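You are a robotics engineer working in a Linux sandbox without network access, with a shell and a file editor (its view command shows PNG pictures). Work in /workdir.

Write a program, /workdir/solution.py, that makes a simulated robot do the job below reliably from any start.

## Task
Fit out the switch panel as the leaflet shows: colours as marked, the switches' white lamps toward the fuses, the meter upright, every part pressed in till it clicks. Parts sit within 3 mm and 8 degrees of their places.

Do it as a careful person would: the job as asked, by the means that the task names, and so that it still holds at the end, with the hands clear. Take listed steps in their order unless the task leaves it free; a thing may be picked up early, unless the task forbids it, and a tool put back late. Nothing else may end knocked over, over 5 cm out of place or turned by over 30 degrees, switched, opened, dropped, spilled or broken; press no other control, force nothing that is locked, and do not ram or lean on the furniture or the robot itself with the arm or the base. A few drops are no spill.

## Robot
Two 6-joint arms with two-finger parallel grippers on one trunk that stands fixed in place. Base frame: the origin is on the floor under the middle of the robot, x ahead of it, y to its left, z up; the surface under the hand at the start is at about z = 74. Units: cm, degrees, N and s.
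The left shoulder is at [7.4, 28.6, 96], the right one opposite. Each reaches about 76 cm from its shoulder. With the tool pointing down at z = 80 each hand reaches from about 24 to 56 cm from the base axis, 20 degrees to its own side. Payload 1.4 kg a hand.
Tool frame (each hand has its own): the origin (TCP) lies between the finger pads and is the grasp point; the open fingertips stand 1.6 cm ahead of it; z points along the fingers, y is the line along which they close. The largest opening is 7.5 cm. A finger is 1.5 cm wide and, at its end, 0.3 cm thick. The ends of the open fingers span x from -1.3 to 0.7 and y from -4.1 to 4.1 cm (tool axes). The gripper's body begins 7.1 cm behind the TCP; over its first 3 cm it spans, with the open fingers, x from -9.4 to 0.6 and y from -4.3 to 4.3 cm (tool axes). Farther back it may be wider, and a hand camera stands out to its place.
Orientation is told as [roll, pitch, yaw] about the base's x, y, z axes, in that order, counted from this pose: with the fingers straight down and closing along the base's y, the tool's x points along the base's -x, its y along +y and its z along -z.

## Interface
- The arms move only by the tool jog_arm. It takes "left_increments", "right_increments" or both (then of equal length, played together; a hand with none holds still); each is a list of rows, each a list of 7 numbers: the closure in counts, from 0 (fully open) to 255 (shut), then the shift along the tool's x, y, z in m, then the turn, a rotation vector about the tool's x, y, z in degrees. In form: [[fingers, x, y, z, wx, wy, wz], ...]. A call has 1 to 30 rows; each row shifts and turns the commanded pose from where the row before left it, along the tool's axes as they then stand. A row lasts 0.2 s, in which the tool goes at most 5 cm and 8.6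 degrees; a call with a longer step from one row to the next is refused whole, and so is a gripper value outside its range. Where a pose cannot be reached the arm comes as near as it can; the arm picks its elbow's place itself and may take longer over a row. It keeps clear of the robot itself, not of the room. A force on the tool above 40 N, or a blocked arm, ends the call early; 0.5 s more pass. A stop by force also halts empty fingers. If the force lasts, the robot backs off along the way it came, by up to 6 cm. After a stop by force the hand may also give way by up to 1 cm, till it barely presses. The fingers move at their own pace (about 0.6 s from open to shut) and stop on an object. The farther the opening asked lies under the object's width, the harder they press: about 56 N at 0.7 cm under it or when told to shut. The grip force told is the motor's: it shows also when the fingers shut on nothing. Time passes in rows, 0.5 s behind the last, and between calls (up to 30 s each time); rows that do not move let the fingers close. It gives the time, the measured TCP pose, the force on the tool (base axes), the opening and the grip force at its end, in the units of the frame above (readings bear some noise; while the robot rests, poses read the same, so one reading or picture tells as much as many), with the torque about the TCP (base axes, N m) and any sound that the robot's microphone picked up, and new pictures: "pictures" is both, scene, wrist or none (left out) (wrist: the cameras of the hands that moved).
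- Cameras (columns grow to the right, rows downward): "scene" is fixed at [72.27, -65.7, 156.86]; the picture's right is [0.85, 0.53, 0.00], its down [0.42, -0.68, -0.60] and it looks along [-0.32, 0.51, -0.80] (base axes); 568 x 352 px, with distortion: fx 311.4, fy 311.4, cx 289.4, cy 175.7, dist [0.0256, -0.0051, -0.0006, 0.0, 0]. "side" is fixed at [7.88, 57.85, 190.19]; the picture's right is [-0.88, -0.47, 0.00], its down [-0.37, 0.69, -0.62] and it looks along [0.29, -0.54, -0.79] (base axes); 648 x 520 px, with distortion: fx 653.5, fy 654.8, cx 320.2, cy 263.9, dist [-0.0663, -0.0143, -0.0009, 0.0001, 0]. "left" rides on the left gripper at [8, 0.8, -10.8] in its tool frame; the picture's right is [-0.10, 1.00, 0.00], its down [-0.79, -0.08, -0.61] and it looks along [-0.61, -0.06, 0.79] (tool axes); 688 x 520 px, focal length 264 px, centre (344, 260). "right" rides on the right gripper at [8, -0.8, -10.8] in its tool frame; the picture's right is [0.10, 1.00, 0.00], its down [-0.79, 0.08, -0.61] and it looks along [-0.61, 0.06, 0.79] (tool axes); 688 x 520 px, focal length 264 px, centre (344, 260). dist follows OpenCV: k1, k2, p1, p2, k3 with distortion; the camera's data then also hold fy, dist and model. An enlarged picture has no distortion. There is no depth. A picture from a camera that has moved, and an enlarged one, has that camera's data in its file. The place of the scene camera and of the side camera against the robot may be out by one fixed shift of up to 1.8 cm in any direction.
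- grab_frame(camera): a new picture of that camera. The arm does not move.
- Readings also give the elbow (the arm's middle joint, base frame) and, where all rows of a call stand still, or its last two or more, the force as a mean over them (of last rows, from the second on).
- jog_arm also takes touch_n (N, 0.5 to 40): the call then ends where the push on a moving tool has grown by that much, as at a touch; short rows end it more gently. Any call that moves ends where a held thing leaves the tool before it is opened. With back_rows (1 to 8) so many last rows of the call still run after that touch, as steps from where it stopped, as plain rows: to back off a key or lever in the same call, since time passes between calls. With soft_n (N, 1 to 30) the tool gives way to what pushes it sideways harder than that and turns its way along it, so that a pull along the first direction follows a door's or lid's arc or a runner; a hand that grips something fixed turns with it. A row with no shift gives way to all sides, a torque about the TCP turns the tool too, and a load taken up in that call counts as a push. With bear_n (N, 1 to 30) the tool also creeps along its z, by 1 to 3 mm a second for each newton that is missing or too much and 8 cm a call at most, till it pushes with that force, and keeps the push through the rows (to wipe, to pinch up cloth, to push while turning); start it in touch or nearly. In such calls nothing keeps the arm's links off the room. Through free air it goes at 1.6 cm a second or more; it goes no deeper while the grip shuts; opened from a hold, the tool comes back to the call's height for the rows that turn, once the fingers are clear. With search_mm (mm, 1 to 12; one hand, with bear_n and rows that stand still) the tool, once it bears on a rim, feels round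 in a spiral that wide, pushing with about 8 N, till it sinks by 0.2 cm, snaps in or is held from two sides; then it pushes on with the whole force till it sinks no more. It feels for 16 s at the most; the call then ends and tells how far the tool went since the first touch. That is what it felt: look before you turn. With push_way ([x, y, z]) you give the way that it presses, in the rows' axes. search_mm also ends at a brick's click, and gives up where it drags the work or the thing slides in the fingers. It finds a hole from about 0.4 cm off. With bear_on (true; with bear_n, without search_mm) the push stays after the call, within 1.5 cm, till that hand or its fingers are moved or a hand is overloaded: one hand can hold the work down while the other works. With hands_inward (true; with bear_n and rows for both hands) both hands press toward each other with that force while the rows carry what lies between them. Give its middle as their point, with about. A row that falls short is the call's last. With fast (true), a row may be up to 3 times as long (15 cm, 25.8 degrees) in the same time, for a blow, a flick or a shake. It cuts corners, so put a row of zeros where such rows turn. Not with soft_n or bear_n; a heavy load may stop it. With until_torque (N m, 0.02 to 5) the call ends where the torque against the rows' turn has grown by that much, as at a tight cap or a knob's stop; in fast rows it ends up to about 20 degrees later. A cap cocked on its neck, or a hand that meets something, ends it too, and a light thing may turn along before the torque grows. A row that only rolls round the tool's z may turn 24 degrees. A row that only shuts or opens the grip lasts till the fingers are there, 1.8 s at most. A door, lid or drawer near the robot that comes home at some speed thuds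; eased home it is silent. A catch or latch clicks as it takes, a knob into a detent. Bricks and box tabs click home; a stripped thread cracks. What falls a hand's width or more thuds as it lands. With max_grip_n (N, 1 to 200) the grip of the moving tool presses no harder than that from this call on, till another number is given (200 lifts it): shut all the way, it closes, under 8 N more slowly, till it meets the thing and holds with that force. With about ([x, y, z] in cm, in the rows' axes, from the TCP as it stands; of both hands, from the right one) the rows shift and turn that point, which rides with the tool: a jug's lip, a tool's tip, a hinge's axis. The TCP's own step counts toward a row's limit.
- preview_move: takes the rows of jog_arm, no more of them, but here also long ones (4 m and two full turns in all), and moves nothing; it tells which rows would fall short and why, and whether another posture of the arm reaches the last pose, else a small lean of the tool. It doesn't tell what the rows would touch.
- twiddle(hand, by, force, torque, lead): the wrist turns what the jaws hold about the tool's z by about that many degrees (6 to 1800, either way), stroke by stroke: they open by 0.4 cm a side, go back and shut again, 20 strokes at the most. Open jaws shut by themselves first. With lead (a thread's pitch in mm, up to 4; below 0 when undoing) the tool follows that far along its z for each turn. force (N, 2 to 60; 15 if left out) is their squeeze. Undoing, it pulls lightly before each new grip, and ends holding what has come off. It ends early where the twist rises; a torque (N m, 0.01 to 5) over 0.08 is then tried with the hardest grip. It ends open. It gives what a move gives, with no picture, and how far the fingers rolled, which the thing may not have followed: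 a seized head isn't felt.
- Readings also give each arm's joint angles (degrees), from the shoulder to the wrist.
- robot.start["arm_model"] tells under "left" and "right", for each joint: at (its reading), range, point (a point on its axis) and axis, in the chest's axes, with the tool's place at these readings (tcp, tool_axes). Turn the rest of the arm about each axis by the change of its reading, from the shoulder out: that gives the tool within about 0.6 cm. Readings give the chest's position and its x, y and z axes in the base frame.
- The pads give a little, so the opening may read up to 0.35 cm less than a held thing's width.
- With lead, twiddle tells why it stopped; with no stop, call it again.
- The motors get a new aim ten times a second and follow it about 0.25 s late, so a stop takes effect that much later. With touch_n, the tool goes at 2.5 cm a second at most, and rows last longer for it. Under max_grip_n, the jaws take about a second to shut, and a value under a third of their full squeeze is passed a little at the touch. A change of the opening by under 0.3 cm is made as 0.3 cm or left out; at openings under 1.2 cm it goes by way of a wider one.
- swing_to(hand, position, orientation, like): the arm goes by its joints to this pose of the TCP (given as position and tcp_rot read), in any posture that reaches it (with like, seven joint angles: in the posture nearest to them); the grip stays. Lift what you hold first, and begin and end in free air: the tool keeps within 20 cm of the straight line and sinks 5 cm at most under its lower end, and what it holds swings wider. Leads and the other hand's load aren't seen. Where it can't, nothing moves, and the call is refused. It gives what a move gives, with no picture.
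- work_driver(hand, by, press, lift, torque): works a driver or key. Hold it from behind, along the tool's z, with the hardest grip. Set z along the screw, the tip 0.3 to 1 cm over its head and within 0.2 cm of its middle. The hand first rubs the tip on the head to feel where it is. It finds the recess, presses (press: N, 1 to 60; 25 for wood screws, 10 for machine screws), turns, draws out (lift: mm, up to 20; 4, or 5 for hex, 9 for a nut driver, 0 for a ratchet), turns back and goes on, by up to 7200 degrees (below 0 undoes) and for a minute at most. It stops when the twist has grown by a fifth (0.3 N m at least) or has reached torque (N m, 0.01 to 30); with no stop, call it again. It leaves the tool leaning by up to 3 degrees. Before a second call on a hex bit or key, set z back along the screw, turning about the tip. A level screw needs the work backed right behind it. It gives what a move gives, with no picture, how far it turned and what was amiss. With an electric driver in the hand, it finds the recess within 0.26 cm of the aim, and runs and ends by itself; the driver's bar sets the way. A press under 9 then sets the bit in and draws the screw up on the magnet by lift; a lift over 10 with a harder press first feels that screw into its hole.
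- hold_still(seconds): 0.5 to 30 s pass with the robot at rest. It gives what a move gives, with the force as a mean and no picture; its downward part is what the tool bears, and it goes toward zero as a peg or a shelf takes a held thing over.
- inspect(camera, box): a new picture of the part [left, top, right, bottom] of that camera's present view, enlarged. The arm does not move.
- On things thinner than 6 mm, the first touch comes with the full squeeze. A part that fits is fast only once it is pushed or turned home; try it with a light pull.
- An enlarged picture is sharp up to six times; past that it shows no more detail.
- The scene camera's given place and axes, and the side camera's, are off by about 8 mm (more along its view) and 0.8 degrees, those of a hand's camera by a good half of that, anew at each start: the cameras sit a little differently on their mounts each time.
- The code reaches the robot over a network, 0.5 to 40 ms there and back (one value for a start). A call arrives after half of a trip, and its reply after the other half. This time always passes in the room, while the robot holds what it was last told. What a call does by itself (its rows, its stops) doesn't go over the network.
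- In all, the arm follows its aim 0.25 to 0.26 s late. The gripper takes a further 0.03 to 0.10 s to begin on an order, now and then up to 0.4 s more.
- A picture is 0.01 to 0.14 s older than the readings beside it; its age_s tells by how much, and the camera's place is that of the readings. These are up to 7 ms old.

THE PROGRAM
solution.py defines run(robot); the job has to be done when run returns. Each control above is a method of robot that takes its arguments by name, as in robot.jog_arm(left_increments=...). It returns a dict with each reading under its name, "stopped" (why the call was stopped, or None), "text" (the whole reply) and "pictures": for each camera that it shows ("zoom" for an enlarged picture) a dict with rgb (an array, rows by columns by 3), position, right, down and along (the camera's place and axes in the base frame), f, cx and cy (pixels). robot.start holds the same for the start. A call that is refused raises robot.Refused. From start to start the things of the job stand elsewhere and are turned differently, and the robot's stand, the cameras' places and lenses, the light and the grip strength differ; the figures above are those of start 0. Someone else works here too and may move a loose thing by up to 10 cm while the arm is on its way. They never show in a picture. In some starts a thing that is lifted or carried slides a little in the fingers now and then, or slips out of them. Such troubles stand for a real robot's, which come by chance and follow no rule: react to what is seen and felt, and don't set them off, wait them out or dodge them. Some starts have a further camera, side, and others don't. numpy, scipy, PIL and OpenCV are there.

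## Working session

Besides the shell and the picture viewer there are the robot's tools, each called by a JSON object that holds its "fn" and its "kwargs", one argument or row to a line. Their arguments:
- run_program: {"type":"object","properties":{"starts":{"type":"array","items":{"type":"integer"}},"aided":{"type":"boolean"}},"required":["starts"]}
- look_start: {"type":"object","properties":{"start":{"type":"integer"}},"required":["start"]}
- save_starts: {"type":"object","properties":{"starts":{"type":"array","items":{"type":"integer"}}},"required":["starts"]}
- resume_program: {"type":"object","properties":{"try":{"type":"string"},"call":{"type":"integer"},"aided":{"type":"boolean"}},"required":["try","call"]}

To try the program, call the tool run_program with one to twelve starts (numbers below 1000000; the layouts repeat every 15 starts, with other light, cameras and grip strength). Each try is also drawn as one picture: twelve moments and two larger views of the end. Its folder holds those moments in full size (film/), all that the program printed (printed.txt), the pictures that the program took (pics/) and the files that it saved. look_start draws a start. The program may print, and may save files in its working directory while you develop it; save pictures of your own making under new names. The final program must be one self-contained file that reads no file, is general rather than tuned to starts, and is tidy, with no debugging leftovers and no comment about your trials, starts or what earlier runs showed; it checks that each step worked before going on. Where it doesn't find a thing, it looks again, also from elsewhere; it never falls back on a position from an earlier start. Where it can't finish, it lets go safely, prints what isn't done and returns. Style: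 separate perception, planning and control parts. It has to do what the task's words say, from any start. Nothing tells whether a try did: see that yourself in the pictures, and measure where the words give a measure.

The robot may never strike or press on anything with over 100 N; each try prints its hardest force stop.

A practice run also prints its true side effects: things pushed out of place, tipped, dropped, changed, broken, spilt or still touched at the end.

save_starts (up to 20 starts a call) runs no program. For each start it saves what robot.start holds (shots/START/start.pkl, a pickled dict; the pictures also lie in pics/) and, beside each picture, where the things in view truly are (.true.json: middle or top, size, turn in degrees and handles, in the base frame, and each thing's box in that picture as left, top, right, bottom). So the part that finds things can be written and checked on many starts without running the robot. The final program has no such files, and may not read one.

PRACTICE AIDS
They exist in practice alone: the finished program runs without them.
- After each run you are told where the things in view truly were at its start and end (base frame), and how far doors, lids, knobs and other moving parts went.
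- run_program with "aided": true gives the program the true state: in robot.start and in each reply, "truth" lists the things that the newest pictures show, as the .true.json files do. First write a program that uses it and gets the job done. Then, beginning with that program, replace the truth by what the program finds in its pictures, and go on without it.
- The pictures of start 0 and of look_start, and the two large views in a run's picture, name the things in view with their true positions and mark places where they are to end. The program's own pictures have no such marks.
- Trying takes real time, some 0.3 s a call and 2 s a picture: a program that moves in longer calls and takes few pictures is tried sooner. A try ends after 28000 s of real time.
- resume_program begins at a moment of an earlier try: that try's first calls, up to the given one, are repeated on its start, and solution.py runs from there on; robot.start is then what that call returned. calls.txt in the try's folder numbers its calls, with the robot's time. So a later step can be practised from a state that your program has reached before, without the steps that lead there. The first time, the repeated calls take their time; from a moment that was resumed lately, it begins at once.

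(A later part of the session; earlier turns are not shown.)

```bash
cd /workdir; cat src/f3_recognising.py src/g1_routes.py src/g2_grasps.py
```

```text
# =============================================================================================
# Perception: telling the parts and their poses, on the bench, in the hand and in the panel
# =============================================================================================

# How far a pose may stray from the expected one: degrees about three axes, then cm along them.
RESTING = [1.5, 1.5, 15, 1, 1, 0.1]
STAYING = [1, 1, 8, 0.5, 0.5, 0.2]
LEANING = [25, 25, 25, 1, 1, 0.3]
PINCHED = [2, 8, 2, 0.25, 0.1, 0.25]
SLIPPED = [12, 25, 12, 0.6, 0.2, 0.6]
PLUGGED = [4, 4, 2, 0.12, 0.12, 0.8]


class Finding:
    """A part's pose as fitted to a view, and how well outlines and colours bear it out."""

    def __init__(self, kind, guess, view, spread, reach=0.4, least_support=0.1, **options):
        reaches = [r for r in (0.7, 0.4, 0.25, 0.12, 0.07, 0.05) if r <= reach]
        fit = fit_shape(kind.shape, guess, [view], spread, reaches, **options)
        patch = patch_for(kind.shape, view, apply(fit.pose, kind.shape.centre), 0.3, 2)
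        self.kind, self.pose, self.share = kind, fit.pose, fit.share * (fit.count > 25)
        self.support, self.in_sight = patch.support(kind.shape, fit.pose)
        self.score = (self.support + self.share) / 2 * ramp(self.in_sight, 0, 0.3)
        self.sure = self.share > 0.68 and self.support > least_support


def best_of(findings):
    return max(findings, key=lambda finding: finding.score, default=None)


def either_way(kind, T):
    """The pose, and for a part with a mark also the pose with the mark at the other end."""
    return [T, T @ turn(EZ, 180)] if kind.marked else [T]


def leaning_finding(kind, guesses, view, height):
    """The best fit of a part that leans on something, with its foot at this height."""
    tilts = [np.eye(4)] + [turn(rot(angle * EZ) @ EX, 22) for angle in range(0, 360, 60)]
    finding = best_of(Finding(kind, about(apply(T, kind.shape.centre), tilt) @ T, view, LEANING)
                      for T in guesses for tilt in tilts)
    finding = Finding(kind, finding.pose, view, LEANING)
    ray = apply(finding.pose, kind.shape.centre) - view.eye
    finding.pose = shift(ray / ray[2] * (height - apply(finding.pose, kind.corners)[:, 2].min())) @ finding.pose
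    return finding


def resting_finding(kind, view, near, slack):
    """The likeliest pose of a part that lies on a level top, close to a point of that top."""
    guesses = rough_poses(kind.shape, kind.rests, view, near, slack, count=6)
    findings = sorted((Finding(kind, T, view, RESTING) for T in guesses), key=lambda f: -f.score)
    best = findings[0]
    if best.support < 0:
        return best
    slides = (-1.2, -0.6, 0, 0.6, 1.2) if kind.shape.radius > 5 else (0,)
    best = best_of([best] + [Finding(kind, T @ shift(slide * EX), view, RESTING)
                             for T in either_way(kind, best.pose) for slide in slides])
    if best.share < 0.8 and best.support > 0.25:
        leaning = leaning_finding(kind, [finding.pose for finding in findings[:3]], view, near[2])
        if leaning.share > max(best.share + 0.15, 0.8):
            return leaning
    return best


def recognise(kinds, view, point, slack, tops):
    """The part of these kinds that the view shows near a point, on the table or on one of the tops.

    tops are pairs of a height and the convex body whose top it is.
    """
    nears = [view.on_level(view.project(point), height + 0.6) - 0.6 * EZ for height, _ in tops]
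    nears = [near for near, (_, planes) in zip(nears, tops)
             if np.max(planes[:, :3] @ (near - 0.2 * EZ) + planes[:, 3]) < slack / 2]
    nears.append(view.on_level(view.project(point), TABLE + 0.6) - 0.6 * EZ)
    findings = [resting_finding(kind, view, near, slack + 0.3 * kind.shape.radius)
                for kind in kinds for near in nears]

    def borne(finding):
        centre, foot = apply(finding.pose, finding.kind.shape.centre), apply(finding.pose, finding.kind.corners)[:, 2].min()
        over = [height for height, planes in tops if np.max(planes[:, :3] @ [*centre[:2], height - 0.2] + planes[:, 3]) < 0]
        return abs(foot - max(over, default=TABLE)) < 0.6

    return best_of(finding for finding in findings if finding.sure and finding.in_sight > 0.5 and borne(finding))


def track(kind, guess, view):
    """The fit of a part that has stayed about where it was."""
    _, slid = patch_for(kind.shape, view, apply(guess, kind.shape.centre), 1.4).slide(kind.shape, guess)
    return best_of(Finding(kind, T, view, STAYING, reach) for T in (guess, slid) for reach in (0.25, 0.7))


def pinched(kind, in_hand, grasp):
    """A part's pose in the hand after the jaws have squared it up and centred it."""
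    along = in_hand[1, :3]
    axis = np.sign(along) * (np.abs(along) == np.abs(along).max())
    T = about(TIP, pose(align(in_hand[:3, :3] @ axis, EY))) @ in_hand
    middle = apply(grasp, TIP) if angle_between(grasp[:3, 1], axis) < 1 else kind.shape.centre
    return shift(-apply(T, middle)[1] * EY) @ T


def held_finding(kind, guess, view, tool):
    """The fit of a part in the hand; it may have slid or swung, and its colours may be in shade."""
    options = dict(least_support=-0.6, axes=tool[:3, :3])
    best = best_of(Finding(kind, guess, view, PINCHED, reach, **options) for reach in (0.25, 0.7))
    if best.share < 0.8:
        moves = [nudge(twist * size) for twist in np.diag([0, 18, 0, 0.5, 0, 0.5])[[1, 3, 5]] for size in (-2, -1, 1, 2)]
        other = best_of(Finding(kind, tool @ about(TIP, move) @ inv(tool) @ guess, view, SLIPPED, **options) for move in moves)
        if other.sure and other.score > best.score + 0.1:
            return other
    return best


def plugged_finding(kind, panel, view):
    """The fit of a part that stands in its place in the panel, at whatever depth."""
    guesses = [panel @ kind.mouth @ shift(-depth * EZ) for depth in np.arange(kind.depth, 0, -0.35)]
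    return best_of(Finding(kind, T, view, PLUGGED, 0.25, axes=panel[:3, :3]) for T in guesses)


def near_panel(panel, view):
    """The panel's pose as this view shows it, if it has stayed about where it was; else None."""
    for reaches in ((0.25, 0.12, 0.07), (1.5, 1, 0.7, 0.4, 0.25, 0.12, 0.07)):
        fit = fit_shape(PANEL, panel, [view], [0.6, 0.6, 4, 1.5, 1.5, 0.15], reaches)
        if fit.share > 0.62 and fit.count > 80:
            return fit.pose
    return None


def settled(kind, T):
    """The pose in which a part that is let go in this pose, just over the table, comes to rest."""
    rest = rest_pose(kind.shape, -T[2, :3])
    tipped = align(T[:3, :3] @ rest[2, :3], EZ) @ T[:3, :3]
    return pose(tipped @ rest[:3, :3].T, [*apply(T, kind.shape.centre)[:2], TABLE]) @ rest


def grounded(kind, T):
    """A part's pose as seen, rid of the slight errors that would have it hang over the table or sink in."""
    foot = apply(T, kind.corners)[:, 2].min() - TABLE
    if abs(foot) > 0.7:
        return T
    rest = settled(kind, T)
    return rest if angle_between(rest[2, :3], T[2, :3]) < 6 else shift(-foot * EZ) @ T
# =============================================================================================
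# Planning: room, routes and viewpoints
# =============================================================================================

FAR = 6.0       # gaps wider than this are all alike


def box_planes(low, high):
    return np.c_[np.r_[np.eye(3), -np.eye(3)], np.r_[-np.asarray(high, float), low]]


class Body:
    """A convex obstacle."""

    def __init__(self, T, planes, points):
        self.planes = moved_planes(T, planes)
        points = apply(T, points)
        self.low, self.high = points.min(axis=0), points.max(axis=0)

    @staticmethod
    def box(low, high, T=np.eye(4)):
        return Body(T, box_planes(low, high), corners(low, high))


def gap_to(bodies, balls, far=FAR):
    """For each set of balls in a stack, its least distance from the bodies."""
    flat = balls.reshape(-1, 4)
    gaps = np.full(len(flat), far)
    if not len(flat):
        return np.zeros(balls.shape[:-2])
    low, high = (flat[:, :3] - flat[:, 3:]).T - far, (flat[:, :3] + flat[:, 3:]).T + far
    lowest, highest = low.min(axis=1), high.max(axis=1)
    for body in bodies:
        if np.all(lowest < body.high) and np.all(highest > body.low):
            near = np.nonzero(low[2] < body.high[2])[0]
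            for axis in (0, 1):
                near = near[(low[axis, near] < body.high[axis]) & (high[axis, near] > body.low[axis])]
            distance = (body.planes[:, :3] @ flat[near, :3].T + body.planes[:, 3:]).max(axis=0)
            gaps[near] = np.minimum(gaps[near], distance - flat[near, 3])
    return gaps.reshape(balls.shape[:-1]).min(axis=-1)


def height_of(balls):
    """How far each set of balls stays above the table."""
    return (balls[..., 2] - balls[..., 3]).min(axis=-1) - TABLE


def stand_bodies(chain):
    """The robot's stand and the feet of its arms, with the room that the robot keeps to them."""
    x, y, z = chain.base[:3, 3]
    middle = y - SIDE[chain.hand] * 30
    return ([Body.box([x - 20, middle - 42, 0], [x + 11, middle + 42, z - 4.5]),
             Body.box([x - 20, middle - 6, 0], [x - 2, middle + 6, 200])]
            + [Body.box([x - 7, foot - 7, 0], [x + 8, foot + 7, z + 6]) for foot in (middle - 30, middle + 30)])


class Room:
    """What one arm has to keep clear of, with what it holds."""

    def __init__(self, chain, bodies, opening, load=None):
        self.chain, self.bodies = chain, bodies
        self.stand = stand_bodies(chain)
        self.hand = hand_balls(opening)
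        if load is not None:
            self.hand = np.r_[self.hand, np.c_[load, np.zeros(len(load))]]

    def arm_gap(self, frames):
        """The gap of the arm's links to things, and of the hand to the robot itself."""
        arm, hand = link_balls(frames), carried(frames[-1], HAND_BALLS)
        to_upper_arm = np.linalg.norm(hand[..., None, :3] - arm[..., None, :5, :3], axis=-1)
        to_upper_arm = (to_upper_arm - hand[..., 3:] - arm[..., None, :5, 3]).min(axis=(-1, -2))
        return np.min([gap_to(self.bodies, arm), height_of(arm), gap_to(self.stand, hand) + 1,
                       gap_to(self.stand, arm[..., -4:, :]) + 1, to_upper_arm + 1], axis=0)

    def gap(self, q):
        frames = self.chain.frames(q)
        hand = carried(frames[-1], self.hand)
        return np.min([self.arm_gap(frames), gap_to(self.bodies, hand), height_of(hand)], axis=0)

    def leg_is_free(self, start, end, wanted, ends):
        """Whether a straight leg keeps the wanted gap; near the route's ends a smaller one does."""
        path = np.linspace(start, end, int(np.abs(end - start).max() / 2) + 3)
        tips = self.chain.tool(path)[:, :3, 3]
        needed = np.min([np.full(len(path), wanted)]
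                        + [gap - 0.15 + 0.3 * np.linalg.norm(tips - tip, axis=1) for tip, gap in ends],
                        axis=0)
        return np.all(self.gap(path) >= needed)

    def raised(self, q, height):
        """Joints for the tool lifted by so much; drawn in as well where that is out of reach."""
        T = self.chain.tool(q)
        inward = unit((self.chain.base[:3, 3] - T[:3, 3]) * [1, 1, 0])
        for share in (0, 0.3, 0.7):
            lifted = self.chain.joints_for(shift(height * (EZ + share * inward)) @ T)
            if joint_margin(lifted) > 1:
                return lifted
        return np.clip(q - height * np.array([0, 1.0, 0.2, 0, 0, 0]), JOINT_LOW, JOINT_HIGH)

    def route(self, start, goal, wanted=3.0):
        """Waypoints from one set of joint angles to another, or None."""
        ends = [(self.chain.tool(q)[:3, 3], self.gap(q)) for q in (start, goal)]
        known = {}

        def free(waypoints):
            legs = list(zip([start] + waypoints, waypoints))
            for a, b in legs:
                key = a.tobytes() + b.tobytes()
                if key not in known:
                    known[key] = self.leg_is_free(a, b, wanted, ends)
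                if not known[key]:
                    return False
            return True

        def ways(q):
            return [[]] + [[self.raised(q, h) for h in heights] for heights in ([4], [4, 9], [4, 16])]

        def drawn_in(q):
            return np.array([q[0], -5, 85, 65, 0, q[5]])

        options = sorted(itertools.product(ways(start), ways(goal)), key=lambda o: len(o[0] + o[1]))
        for detour in ([], [drawn_in(goal)], [drawn_in(start)], [drawn_in(start), drawn_in(goal)]):
            for out, back in options:
                if free(out + detour + back[::-1] + [goal]):
                    return out + detour + back[::-1] + [goal]
        return self.route(start, goal, wanted / 2) if wanted > 1 else None


def gazes(chain, target, distances, elevations, azimuths, lifts=(18, 28)):
    """Joint angles at which the camera has the target in the clear part of its picture.

    Elevation and azimuth tell from where it is seen; lift is its angle above the picture's middle.
    """
    distance, elevation, azimuth, lift, spin = np.array(list(itertools.product(
        distances, elevations, azimuths, lifts, range(0, 360, 20))), float).T
    cameras = (shift(target) @ turn(EZ, azimuth) @ turn(EY, -90 - elevation) @ turn(EZ, spin)
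               @ shift(-distance[:, None] * EZ) @ turn(EX, -lift))
    q = chain.joints_for(cameras @ inv(chain.mount))
    return q[joint_margin(q) > 6]


def in_sight(chain, q, points, blinds, opening, framing):
    """For each set of joint angles, which of the points the hand's camera would show."""
    own = View(framing.rgb, framing.lens, chain.mount, WOOD, hand_blinds(np.eye(4), opening))
    tools = chain.tool(q)
    local = apply(inv(tools), points)
    seen = own.shows(local.reshape(-1, 3), border=20, grown=0.4).reshape(local.shape[:2])
    for row, eye in zip(seen, apply(tools, chain.mount[:3, 3])):
        for planes in blinds:
            row[row] = ray_entry(planes, eye, points[row]) > 1
    return seen
# =============================================================================================
# Planning: grasps
# =============================================================================================

PAD = Prism("black", [[0.6, -0.3], [0.6, 1.58], [-0.48, 1.58], [-1.87, -0.3]], 0, 1).planes[:4]
JAW_ROOM = 0.6          # how far each finger stands off a part before it is gripped
HELD = turn(EX, -3) @ shift(-0.75 * EZ)     # a part's pose in its hole by the time it is let go


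def profile(kind, axis):
    """Cells that cover the part as seen along an axis, and where it begins and ends at each."""
    shape = kind.shape
    lines = [[0.0] if along else np.linspace(low, high, 2 * int(max((high - low) / 0.13, 12)) + 1)[1::2]
             for along, low, high in zip(axis, shape.low, shape.high)]
    cells = np.array(list(itertools.product(*lines)))
    low, high = (side * 1e4 * (1 - np.min([ray_entry(solid.planes, side * 1e4 * axis, cells)
                                           for solid in kind.solids], axis=0)) for side in (-1, 1))
    area = np.prod([line[1] - line[0] for line in lines if len(line) > 1])
    inside = np.isfinite(low)
    return cells[inside], low[inside], high[inside], area


def pinches(kind, axis):
    """For each way of turning the hand about the axis: tool poses on the part, widths and flaws."""
    cells, low, high, area = profile(kind, axis)
    lines = [[0.0] if along else np.linspace(first - 0.3, last + 0.3, 15)
             for along, first, last in zip(axis, kind.shape.low, kind.shape.high)]
    tips = np.array(list(itertools.product(*lines)))
    for side, angle in itertools.product((1, -1), np.arange(0, 360, 6 if kind.shape.radius > 2.7 else 3)):
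        R = rot(angle * axis) @ align(EY, side * axis)
        normals = R[:, ::2] @ PAD[:, :2].T
        outside = ((cells @ normals).T[:, None].astype(np.float32)
                   - (tips @ normals - PAD[:, :2] @ TIP[::2] - PAD[:, 3]).T[..., None].astype(np.float32)
                   ).max(axis=0)
        width = np.where(outside < 0.14, high - low, 0).max(axis=1)
        touched = (outside < -0.06) & (high - low > width[:, None] - 0.03)
        count = touched.sum(axis=1)
        good = count * area > 0.1
        touched, count = touched[good], count[good, None]
        middle = touched @ (cells + np.outer(low + high, axis) / 2) / count
        poses = pose(R, tips[good] + np.outer(middle @ axis, axis) - R @ TIP)
        flaws = (1.5 * ramp(np.sqrt(count[:, 0] * area), 0.9, 0.3)
                 + 0.1 * np.linalg.norm(middle - kind.shape.centre, axis=1))
        for stretch in np.unique(np.round(middle[:, 0] / 5)):
            chosen = np.round(middle[:, 0] / 5) == stretch
            yield poses[chosen], width[good][chosen], flaws[chosen]


class Grasps:
    """The useful grasps of a kind of part: the tool's pose on it, the width, the opening, a cost."""

    known = {}

    def __init__(self, kind):
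        floors = np.array([T[2] for T in kind.rests + [shift(PANEL_HEIGHT * EZ) @ kind.mouth @ HELD,
                                                      shift(-0.25 * EZ) @ HELD]])
        pairs = [(i, j) for i in range(len(kind.rests)) for j in [*range(len(kind.steady)), -1]]
        rows = []
        for axis in kind.jaws:
            opening = (kind.shape.high - kind.shape.low) @ axis + 2 * JAW_ROOM
            balls = hand_balls(opening)
            for poses, widths, flaws in pinches(kind, axis):
                placed = carried(poses, balls)
                heights = placed[..., :3] @ floors[:, :3].T + floors[:, 3] - placed[..., 3:]
                heights[:, np.linalg.norm(balls[:, :3] - TIP, axis=1) > 6, -1] = np.inf
                heights = heights.min(axis=1)
                costs = np.where(heights > 0.02, cramped(heights), np.inf)
                costs[:, -1] += costs[:, -2]
                totals = np.array([flaws + costs[:, i] + costs[:, j] for i, j in pairs])
                for k in set(totals.argmin(axis=1)[np.isfinite(totals.min(axis=1))]):
                    rows.append((poses[k], widths[k], opening, flaws[k]))
        self.poses, self.widths, self.openings, self.costs = map(np.array, zip(*rows))

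    @classmethod
    def of(cls, kind):
        key = kind.shape.vertices.tobytes()
        if key not in cls.known:
            cls.known[key] = cls(kind)
        return cls.known[key]


def cramped(gap):
    """The cost of leaving only this gap."""
    return np.maximum(0.4 - gap, 0) + 4 * np.maximum(-gap, 0)


def askew_pinches(kind, start, reachable):
    """Like Grasps, but at random angles to a lying part: enough to fetch it from a bad place."""
    random = np.random.default_rng(0)
    inside = random.uniform(kind.shape.low, kind.shape.high, (1200, 3))
    speck = np.prod(kind.shape.high - kind.shape.low) / len(inside)
    inside = apply(start, inside[np.any([(inside @ solid.planes[:, :3].T + solid.planes[:, 3]).max(axis=1) < 0
                                         for solid in kind.solids], axis=0)])
    cant = np.interp(np.ptp(inside[:, 2]), [0.5, 2.4], [3, 18])
    yaws, cants, leans = random.uniform([0, -cant, -54], [360, cant, 38], (60000, 3)).T
    tools = (shift(random.choice(inside, len(yaws))) @ turn(EZ, yaws) @ turn(EX, cants) @ turn(EY, -leans)
             @ pose(TOOL_DOWN) @ shift(0.6 * EZ - TIP))
    across = np.abs(tools[:, :3, 1] @ start[:3, :3])
    spans = (kind.shape.high - kind.shape.low)[across.argmax(axis=1)]
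    skews = np.degrees(np.arccos(across.max(axis=1)))
    kept = np.nonzero((spans < 5.5) & (skews < 38) & reachable(tools))[0][:4000]
    tools, spans, skews = tools[kept], spans[kept], skews[kept]

    def between(grown):
        local = apply(inv(tools), inside)
        covered = (local[..., ::2] @ PAD[:3, :2].T + PAD[:3, 3]).max(axis=-1) < grown
        return (covered, np.where(covered, local[..., 1], 9).min(axis=1),
                np.where(covered, local[..., 1], -9).max(axis=1))

    _, low, high = between(0.4)
    openings = np.clip(high - low + 2 * JAW_ROOM, 0, WIDEST)
    tools = tools @ shift(np.outer(low + high, EY) / 2)
    lowest = height_of(carried(tools, hand_balls(openings)))
    tools = shift(np.outer(np.maximum(0.08 - lowest, 0), EZ)) @ tools
    covered, low, high = between(-0.08)
    areas = covered.sum(axis=1) * speck / spans
    middles = covered @ inside / np.maximum(covered.sum(axis=1), 1)[:, None]
    offs = np.linalg.norm((middles - apply(start, kind.shape.centre))[:, :2], axis=1) / kind.shape.radius
    costs = 1.5 * ramp(np.sqrt(areas), 0.9, 0.3) + 2 * (skews / 38) ** 2 + 1.5 * offs
    good = (areas > 0.15) & (high - low > 0.75 * spans) & (high - low < openings - JAW_ROOM)
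    return tools[good], spans[good], openings[good], costs[good]
```

```bash
cd /workdir; cat src/g3_transfers.py src/g4_touches.py
```

```text
# =============================================================================================
# Planning: from where a part lies to its place, by way of the table where one grasp won't do
# =============================================================================================


class Scene:
    """What is known of the bench: the panel, the parts in it and beside it, and the other things."""

    def __init__(self):
        self.panel = None
        self.loose = {}         # kind: pose
        self.fitted = {}        # kind: pose in the panel's frame
        self.lost = {}          # kind: the place where it was last
        self.others = {}        # shape: pose
        self.surveyed = False

    def bodies(self, without=None):
        """The obstacles. Till the survey is done, all the bench counts, and more of it far out."""
        if not self.surveyed:
            far = 66 if self.panel is None else self.panel[0, 3] + 14
            return [Body.box([20, -90, 0], [99, 90, TABLE + 6]), Body.box([far, -90, 0], [99, 90, TABLE + 29])]
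        return self.known_bodies(without)

    def furniture(self, shapes):
        poses = {PANEL: self.panel, **self.others}
        return [Body(poses[shape], solid.planes, solid.vertices)
                for shape in shapes if shape in poses for solid in shape.solids]

    def part_bodies(self, without=None):
        parts = {**self.loose, **{kind: self.panel @ T for kind, T in self.fitted.items()}}
        return [Body(T, kind.hull, kind.corners) for kind, T in parts.items() if kind is not without]

    def known_bodies(self, without=None):
        return self.furniture({PANEL, LEAFLET, WOODEN_BLOCK} - {without}) + self.part_bodies(without)

    def blinds(self, without=None):
        return [body.planes for body in self.known_bodies(without)]

    def tops(self):
        """The level tops, besides the table, on which a part may lie: height and body."""
        things = [(PANEL, self.panel)] + [item for item in self.others.items() if item[0] is WOODEN_BLOCK]
        return [(T[2, 3] + shape.solids[0].top, moved_planes(T, shape.solids[0].planes)) for shape, T in things]

    def by_turn_of(self, kind):
        """The scene as it will be when the parts before this one are in the panel."""
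        later = copy.copy(self)
        earlier = PARTS[:PARTS.index(kind)]
        later.loose = {other: T for other, T in self.loose.items() if other not in earlier}
        later.fitted = {other: other.seat for other in earlier}
        return later


class Transfer:
    """One carry: the hand, its pose on the part, and the part's pose before and after.

    Its purpose is to "fit" the part, to "turn" it over or round, or only to "fetch" it nearer.
    """

    def __init__(self, purpose, hand, grasp, width, opening, start, goal):
        self.purpose, self.hand, self.grasp = purpose, hand, grasp
        self.width, self.opening, self.start, self.goal = width, opening, start, goal


def tilt_of(tool):
    return angle_between(tool[..., :3, 2], -EZ)


def tool_costs(chain, bodies, tools, openings, margin=2.0, least=0.01):
    """The cost of having the tool at each pose with each of its openings; inf if impossible."""
    room, costs = Room(chain, bodies, WIDEST), np.full(len(tools), np.inf)
    q = chain.joints_for(tools)
    reached = np.nonzero(joint_margin(q) > margin)[0]
    for chunk in np.array_split(reached, len(reached) // 300 + 1) if len(reached) else ():
        hand = carried(tools[chunk], hand_balls(openings[chunk]).reshape(len(chunk), -1, 4))
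        gap = np.min([height_of(hand), gap_to(bodies, hand, far=0.5),
                      room.arm_gap(chain.frames(q[chunk])) - 1], axis=0)
        posture = ramp(joint_margin(q[chunk]), 25, 2) + 0.5 * (tilt_of(tools[chunk]) / 45) ** 2
        costs[chunk] = np.where(gap > least, cramped(gap) + posture, np.inf)
    return costs


def hold_costs(chain, bodies, grasps, poses, margin=2.0):
    """For each pose of the part and each grasp, the cost of holding it so."""
    balls = carried(grasps.poses, hand_balls(grasps.openings))
    costs = np.full((len(poses), len(balls)), np.inf)
    place, grasp = np.nonzero([(balls[..., :3] @ T[2, :3] + T[2, 3] - balls[..., 3]).min(axis=1) > TABLE
                               for T in poses])
    costs[place, grasp] = tool_costs(chain, bodies, poses[place] @ grasps.poses[grasp],
                                     np.c_[grasps.openings, grasps.widths][grasp], margin)
    return costs


def free_spots(chains, bodies, radius):
    """Places to set a part down: one before each arm, and one between them."""
    feet = [chain.base[:3, 3] for chain in chains]
    offsets = np.array(list(itertools.product(range(-10, 17), range(-14, 15), [0])), float)
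    spots = []
    for foot in [*feet, np.mean(feet, axis=0)]:
        places = np.array([foot[0] + 31, 0.9 * foot[1], TABLE]) + offsets
        space = gap_to(bodies, np.c_[places + 0.4 * EZ, np.full(len(places), radius)][:, None])
        best = np.argmax(space - 0.2 * np.linalg.norm(offsets, axis=1) - 99 * (space < 1))
        if space[best] >= 1:
            spots.append(places[best])
    return spots


def likeness_cost(doubt, chain, grasps):
    """An extra cost for grasps like that of a transfer that failed."""
    alike = np.einsum("gij,ij->g", grasps[:, :3, :3], doubt.grasp[:3, :3]) > 2.93
    return 0.7 * alike * (chain.hand == doubt.hand)


def next_transfer(chains, scene, kind, doubts=(), staged=False):
    """The first carry of the cheapest way to the part's place, or None if there is no way.

    A part with a mark goes in only from an upright stand, where the mark was in plain sight.
    doubts are earlier transfers that failed; grasps like theirs cost more. A staged way
    leads by a free spot on the table in any case.
    """
    grasps, bodies = Grasps.of(kind), scene.bodies(without=kind)

    def costs_at(poses, **options):
        return np.concatenate([hold_costs(chain, bodies, grasps, poses, **options) for chain in chains], 1)

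    starts = scene.loose[kind] @ kind.turns
    stages = np.array([shift(spot) @ turn(EZ, yaw) @ rest
                       for spot in free_spots(chains, bodies, kind.shape.radius)
                       for rest in kind.steady for yaw in range(0, 360, 18)]).reshape(-1, 4, 4)
    poses = np.r_[starts, stages]
    holds = costs_at(poses)
    for doubt in doubts:
        holds += np.concatenate([likeness_cost(doubt, chain, grasps.poses) for chain in chains])
    mouth = scene.panel @ kind.mouth
    inserts = costs_at(mouth @ np.array([shift(1.5 * EZ), HELD]), margin=5).sum(axis=0)
    takes = holds + 1.5 + np.tile(grasps.costs, len(chains))
    direct = takes + inserts
    if kind.marked:
        direct[poses[:, 2, 2] < 0.9] = np.inf
    if staged:
        direct[:len(starts)] = np.inf
    remaining, puts = direct.min(axis=1), holds[len(starts):]
    for _ in range(3):
        onward = (puts + remaining[len(starts):, None]).min(axis=0, initial=np.inf)
        totals = np.minimum(direct, takes + onward)
        previous, remaining = remaining, totals.min(axis=1)
    start, way = np.unravel_index(totals[:len(starts)].argmin(), (len(starts), totals.shape[1]))
    if not np.isfinite(totals[start, way]):
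        return None
    final = direct[start, way] == totals[start, way]
    goal = mouth if final else stages[np.argmin(puts[:, way] + previous[len(starts):])]
    arm, number = divmod(way, len(grasps.poses))
    return Transfer("fit" if final else "turn", chains[arm].hand, grasps.poses[number],
                    grasps.widths[number], grasps.openings[number], starts[start], goal)


def fetching_transfer(chains, scene, kind, doubts=()):
    """A carry that only brings the part to a free spot, or None."""
    start, bodies = scene.loose[kind], scene.bodies(without=kind)
    centre = apply(start, kind.shape.centre) * [1, 1, 0] + TABLE * EZ
    moves = np.array([shift(spot) @ turn(EZ, yaw) @ shift(-centre) for yaw in range(0, 360, 20)
                      for spot in free_spots(chains, bodies, kind.shape.radius + 1)]).reshape(-1, 4, 4)
    best, lowest = None, np.inf
    for chain in chains:
        tools, widths, openings, costs = askew_pinches(
            kind, start, lambda tools: joint_margin(chain.joints_for(tools)) > 1)
        costs = costs + tool_costs(chain, bodies, tools, np.c_[openings, widths], margin=1)
        for doubt in doubts:
            costs += likeness_cost(doubt, chain, inv(start) @ tools)
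        for k in np.argsort(costs)[:5]:
            totals = costs[k] + tool_costs(chain, bodies, moves @ tools[k], np.full(len(moves), openings[k]))
            if totals.min(initial=np.inf) < lowest:
                lowest = totals.min()
                best = Transfer("fetch", chain.hand, inv(start) @ tools[k], widths[k], openings[k],
                                start, moves[totals.argmin()] @ start)
    return best


class Grip:
    """A part in a hand: its pose in the tool's frame, and the opening that lets it go."""

    def __init__(self, kind, T, width, opening):
        self.kind, self.pose, self.width, self.opening = kind, T, width, opening

    def tools(self, part_poses):
        return part_poses @ inv(self.pose)

    def costs(self, chain, bodies, part_poses):
        """The cost of holding the part at each of these poses; a slight brush is allowed for."""
        openings = np.tile([self.width, self.opening], (len(part_poses), 1))
        return tool_costs(chain, bodies, self.tools(part_poses), openings, margin=1, least=-0.2)


def resting_goal(chains, chain, scene, grip, wanted=None):
    """Where to set down a part as it now sits in the hand: as wanted if that can be done."""
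    kind, bodies = grip.kind, scene.bodies()
    spots = free_spots(chains, bodies, kind.shape.radius)
    goals = np.array([shift(spot) @ turn(EZ, yaw) @ rest
                      for rest in kind.rests for spot in spots for yaw in range(0, 360, 18)])
    costs = 3 + np.repeat(3 * (np.arange(len(kind.rests)) >= len(kind.steady)), len(spots) * 20)
    if wanted is not None:
        goals, costs = np.r_[[wanted], goals], np.r_[0, costs - (goals[:, 2, :3] @ wanted[2, :3] > 0.99)]
    tips = np.array([0, 6, -6, 14, -14, 25, -25])
    tools = grip.tools(goals)
    goals = np.concatenate([tools @ about(TIP, turn(EY, tip)) @ grip.pose for tip in tips])
    lowest = np.minimum(apply(goals, kind.corners)[..., 2].min(axis=1) - TABLE,
                        height_of(carried(grip.tools(goals), hand_balls(grip.width))))
    goals = shift(np.outer(-lowest, EZ)) @ goals
    drops = apply(goals, kind.corners)[..., 2].min(axis=1) - TABLE
    costs = np.add.outer(np.abs(tips) / 6, costs).ravel() + 4 * drops + grip.costs(chain, bodies, goals)
    return goals[np.argmin(costs)] if np.isfinite(costs.min(initial=np.inf)) else None


class Entry:
    """A way into a hole or over the rail, in the frame of its mouth.

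    The part is tilted so that one corner leads; that corner is set down inside the hole and swept
    into the hole's own corner, and there the part is righted and lowered.
    """

    def __init__(self, kind, signs, slant, depth):
        way = np.r_[signs, 0.0]
        slopes = np.minimum(np.degrees(0.22 / kind.plug), 9) * signs
        self.tilt = about(way * [*kind.plug / 2, 0], pose(rot([-slopes[1], slopes[0], 0])))
        self.way = -way if kind.over else way
        self.first = shift(-self.way * [*np.minimum(kind.plug / 2, 0.3), 0]) @ self.tilt
        self.swept = shift(0.15 * self.way - 0.25 * EZ) @ self.tilt
        self.depth, self.last = depth, slant @ shift(-depth * EZ)


def entries(chain, bodies, grip, mouth):
    """The possible ways in for a part as it sits in the hand, the easiest first."""
    kind = grip.kind
    slants = [np.eye(4)] + [turn(axis, angle) for axis in (EX, EY) for angle in (-3, 3)]
    ends = list(itertools.product(slants, (0.75, 0.6, 0.45)))
    costs = grip.costs(chain, bodies, np.array([mouth @ slant @ shift(-depth * EZ) for slant, depth in ends]))
    costs += [0.3 * (slant is not slants[0]) + 0.75 - depth for slant, depth in ends]
    ways = [Entry(kind, np.array(signs), *ends[np.argmin(costs)]) for signs in itertools.product((1, -1), repeat=2)]
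    costs = costs.min() + grip.costs(chain, bodies, np.array([mouth @ way.swept for way in ways]))
    return [ways[k] for k in np.argsort(costs) if np.isfinite(costs[k])]
# =============================================================================================
# Planning: pressing and dragging with the shut fingers
# =============================================================================================

STIFFNESS = np.radians([80, 80, 80, 10, 10, 10.0])       # N m a degree, of each joint's motor
FULL_TORQUE = STIFFNESS * [9.6, 9.6, 9.6, 12, 12, 12]    # held for long, more counts as a blocked arm


class Touch:
    """A hand, the point that its fingertips touch, and the tool's pose from there.

    A drag has a way to go; a press has the strength that the arm can keep up in this stance.
    """

    def __init__(self, hand, point, stance, way=None, strength=None):
        self.hand, self.point, self.stance, self.way, self.strength = hand, point, stance, way, strength


def stances(count, steepest, rolled):
    """Random poses of the hand in which its fingertips bear on the origin; level unless rolled."""
    yaws, leans, rolls = np.random.default_rng(0).uniform(0, [360, steepest, 360], (count, 3)).T
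    rolls = rolls if rolled else 180 * (rolls > 180)
    R = (turn(EZ, yaws) @ turn(EY, leans) @ turn(EZ, rolls) @ pose(TOOL_DOWN))[:, :3, :3]
    tips = corners([-0.48, -0.28, 1.58], [0.6, 0.28, 1.58])
    weights = np.exp(-(R[:, 2] @ (tips - TIP).T) / 0.06)
    lowest = weights @ tips / weights.sum(axis=1, keepdims=True)
    return pose(R) @ shift(-lowest if rolled else -(lowest + TIP) / 2)


def torques(chain, q, point, force):
    """The joints' torques for a force with which the tool pushes at a point."""
    return np.asarray(force, float) @ jacobian(chain.frames(q), point)[..., 3:, :] / 100


def top_of(kind, T):
    """Where a finger from above meets the part, over the middle of its main body."""
    middle = apply(T, kind.solids[0].vertices.mean(axis=0))
    share = min(ray_entry(moved_planes(T, solid.planes), middle + 10 * EZ, middle[None])[0]
                for solid in kind.solids)
    return middle + 10 * (1 - share) * EZ


def pressing_touch(chains, scene, kind):
    """The way to press a part home in which the arm is strongest and least apt to slip, or None."""
    point = top_of(kind, scene.panel @ scene.fitted[kind])
    bodies, choices = scene.bodies(without=kind), stances(4000, 42, rolled=False)
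    along = np.abs(choices[:, :3, 0] @ scene.panel[:3, 0]) * (kind.plug[1] < 1.5)
    best, lowest = None, np.inf
    for chain in chains:
        q = chain.joints_for(shift(point) @ choices)
        strengths = np.min(FULL_TORQUE / (np.abs(torques(chain, q, point, -EZ)) + 1e-9), axis=1)
        costs = np.where(joint_margin(q) > 4, 150 / strengths + along ** 2, np.inf)
        kept = np.argsort(costs)[:300]
        costs = costs[kept] + sum(tool_costs(chain, bodies, shift(place) @ choices[kept], np.full(len(kept), kind.hollow), 4)
                                  for place in (point + EZ, top_of(kind, scene.panel @ kind.seat))) / 2
        if costs.min() < lowest:
            k = kept[costs.argmin()]
            best, lowest = Touch(chain.hand, point, choices[k], strength=min(strengths[k], 33)), costs.min()
    return best


def dragging_touch(chains, scene, kind):
    """A way to drag a part by its top toward where it can be gripped, or None."""
    start, bodies, grasps = scene.loose[kind], scene.bodies(without=kind), Grasps.of(kind)
    point, feet = top_of(kind, start), np.array([chain.base[:3, 3] for chain in chains])
    ways = np.array([[0, 0, 0]] + [length * rot(angle * EZ) @ EX for length in (3, 6, 10, 14, 19)
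                                   for angle in range(0, 360, 15)])
    rim = np.c_[apply(start, kind.corners), np.zeros(len(kind.corners))]
    gaps = gap_to(bodies, carried(shift(np.linspace(0, ways, 20)), rim))
    distances = np.linalg.norm((point + ways)[:, None, :2] - feet[:, :2], axis=2).min(axis=1)
    kept = np.all(gaps >= np.minimum(0.8, gaps[0] - 0.05), axis=0) & (distances < distances[0] + 1)
    ways, distances = ways[kept], distances[kept]
    ends = shift(ways)[:, None] @ about(point, turn(EZ, np.array([-10, 10]))) @ start
    holds = np.min([hold_costs(chain, bodies, grasps, ends.reshape(-1, 4, 4)) + grasps.costs
                    for chain in chains], axis=(0, 2)).reshape(len(ways), -1)
    costs = np.minimum(holds, 5).mean(axis=1) + 0.08 * distances + 0.03 * np.linalg.norm(ways, axis=1)
    choices, options = stances(12000, 66, rolled=True), []
    for chain in chains:
        first = tool_costs(chain, bodies, shift(point) @ choices, np.zeros(len(choices)), margin=1)
        usable = np.argsort(first)[:min(np.isfinite(first).sum(), 600)]
        options.append((chain, choices[usable[::len(usable) // 150 + 1]]))
    for k in np.argsort(costs):
        if costs[k] > costs[0] - 0.1:
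            break
        path = shift(point + np.linspace(0, ways[k], int(np.linalg.norm(ways[k]) / 2) + 2))
        found = []
        for chain, usable in options:
            tools = (path[:, None] @ usable).reshape(-1, 4, 4)
            worst = tool_costs(chain, bodies, tools, np.zeros(len(tools)), margin=1)
            found += zip(worst.reshape(len(path), -1).max(axis=0), [chain.hand] * len(usable), usable)
        cost, hand, stance = min(found, key=lambda option: option[0], default=(np.inf, None, None))
        if np.isfinite(cost):
            return Touch(hand, point, stance, way=ways[k])
    return None


def next_move(chains, scene, kind, doubts, staged):
    """The carry or the drag that takes a loose part on toward its place, or None."""
    return (next_transfer(chains, scene, kind, doubts, staged)
            or not kind.flat and fetching_transfer(chains, scene, kind, doubts)
            or dragging_touch(chains, scene, kind)
            or kind.flat and fetching_transfer(chains, scene, kind, doubts)
            or None)


def neighbours(scene, kind):
    """The other loose parts that lie close to this one, the nearest first."""
    skin = np.c_[apply(scene.loose[kind], kind.skin), np.zeros(len(kind.skin))]
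    gaps = {other: gap_to([Body(T, other.hull, other.corners)], skin, far=12)
            for other, T in scene.loose.items() if other is not kind}
    return sorted((other for other in gaps if gaps[other] < 12), key=gaps.get)


def shut_in(chains, scene, kind):
    """Whether a loose part lies so close to the panel that it can't be taken when its turn comes."""
    if kind not in scene.loose:
        return False
    x, y, _ = apply(inv(scene.panel) @ scene.loose[kind], kind.shape.centre)
    return abs(x) < 24 and y > -9 and next_transfer(chains, scene.by_turn_of(kind), kind) is None
```

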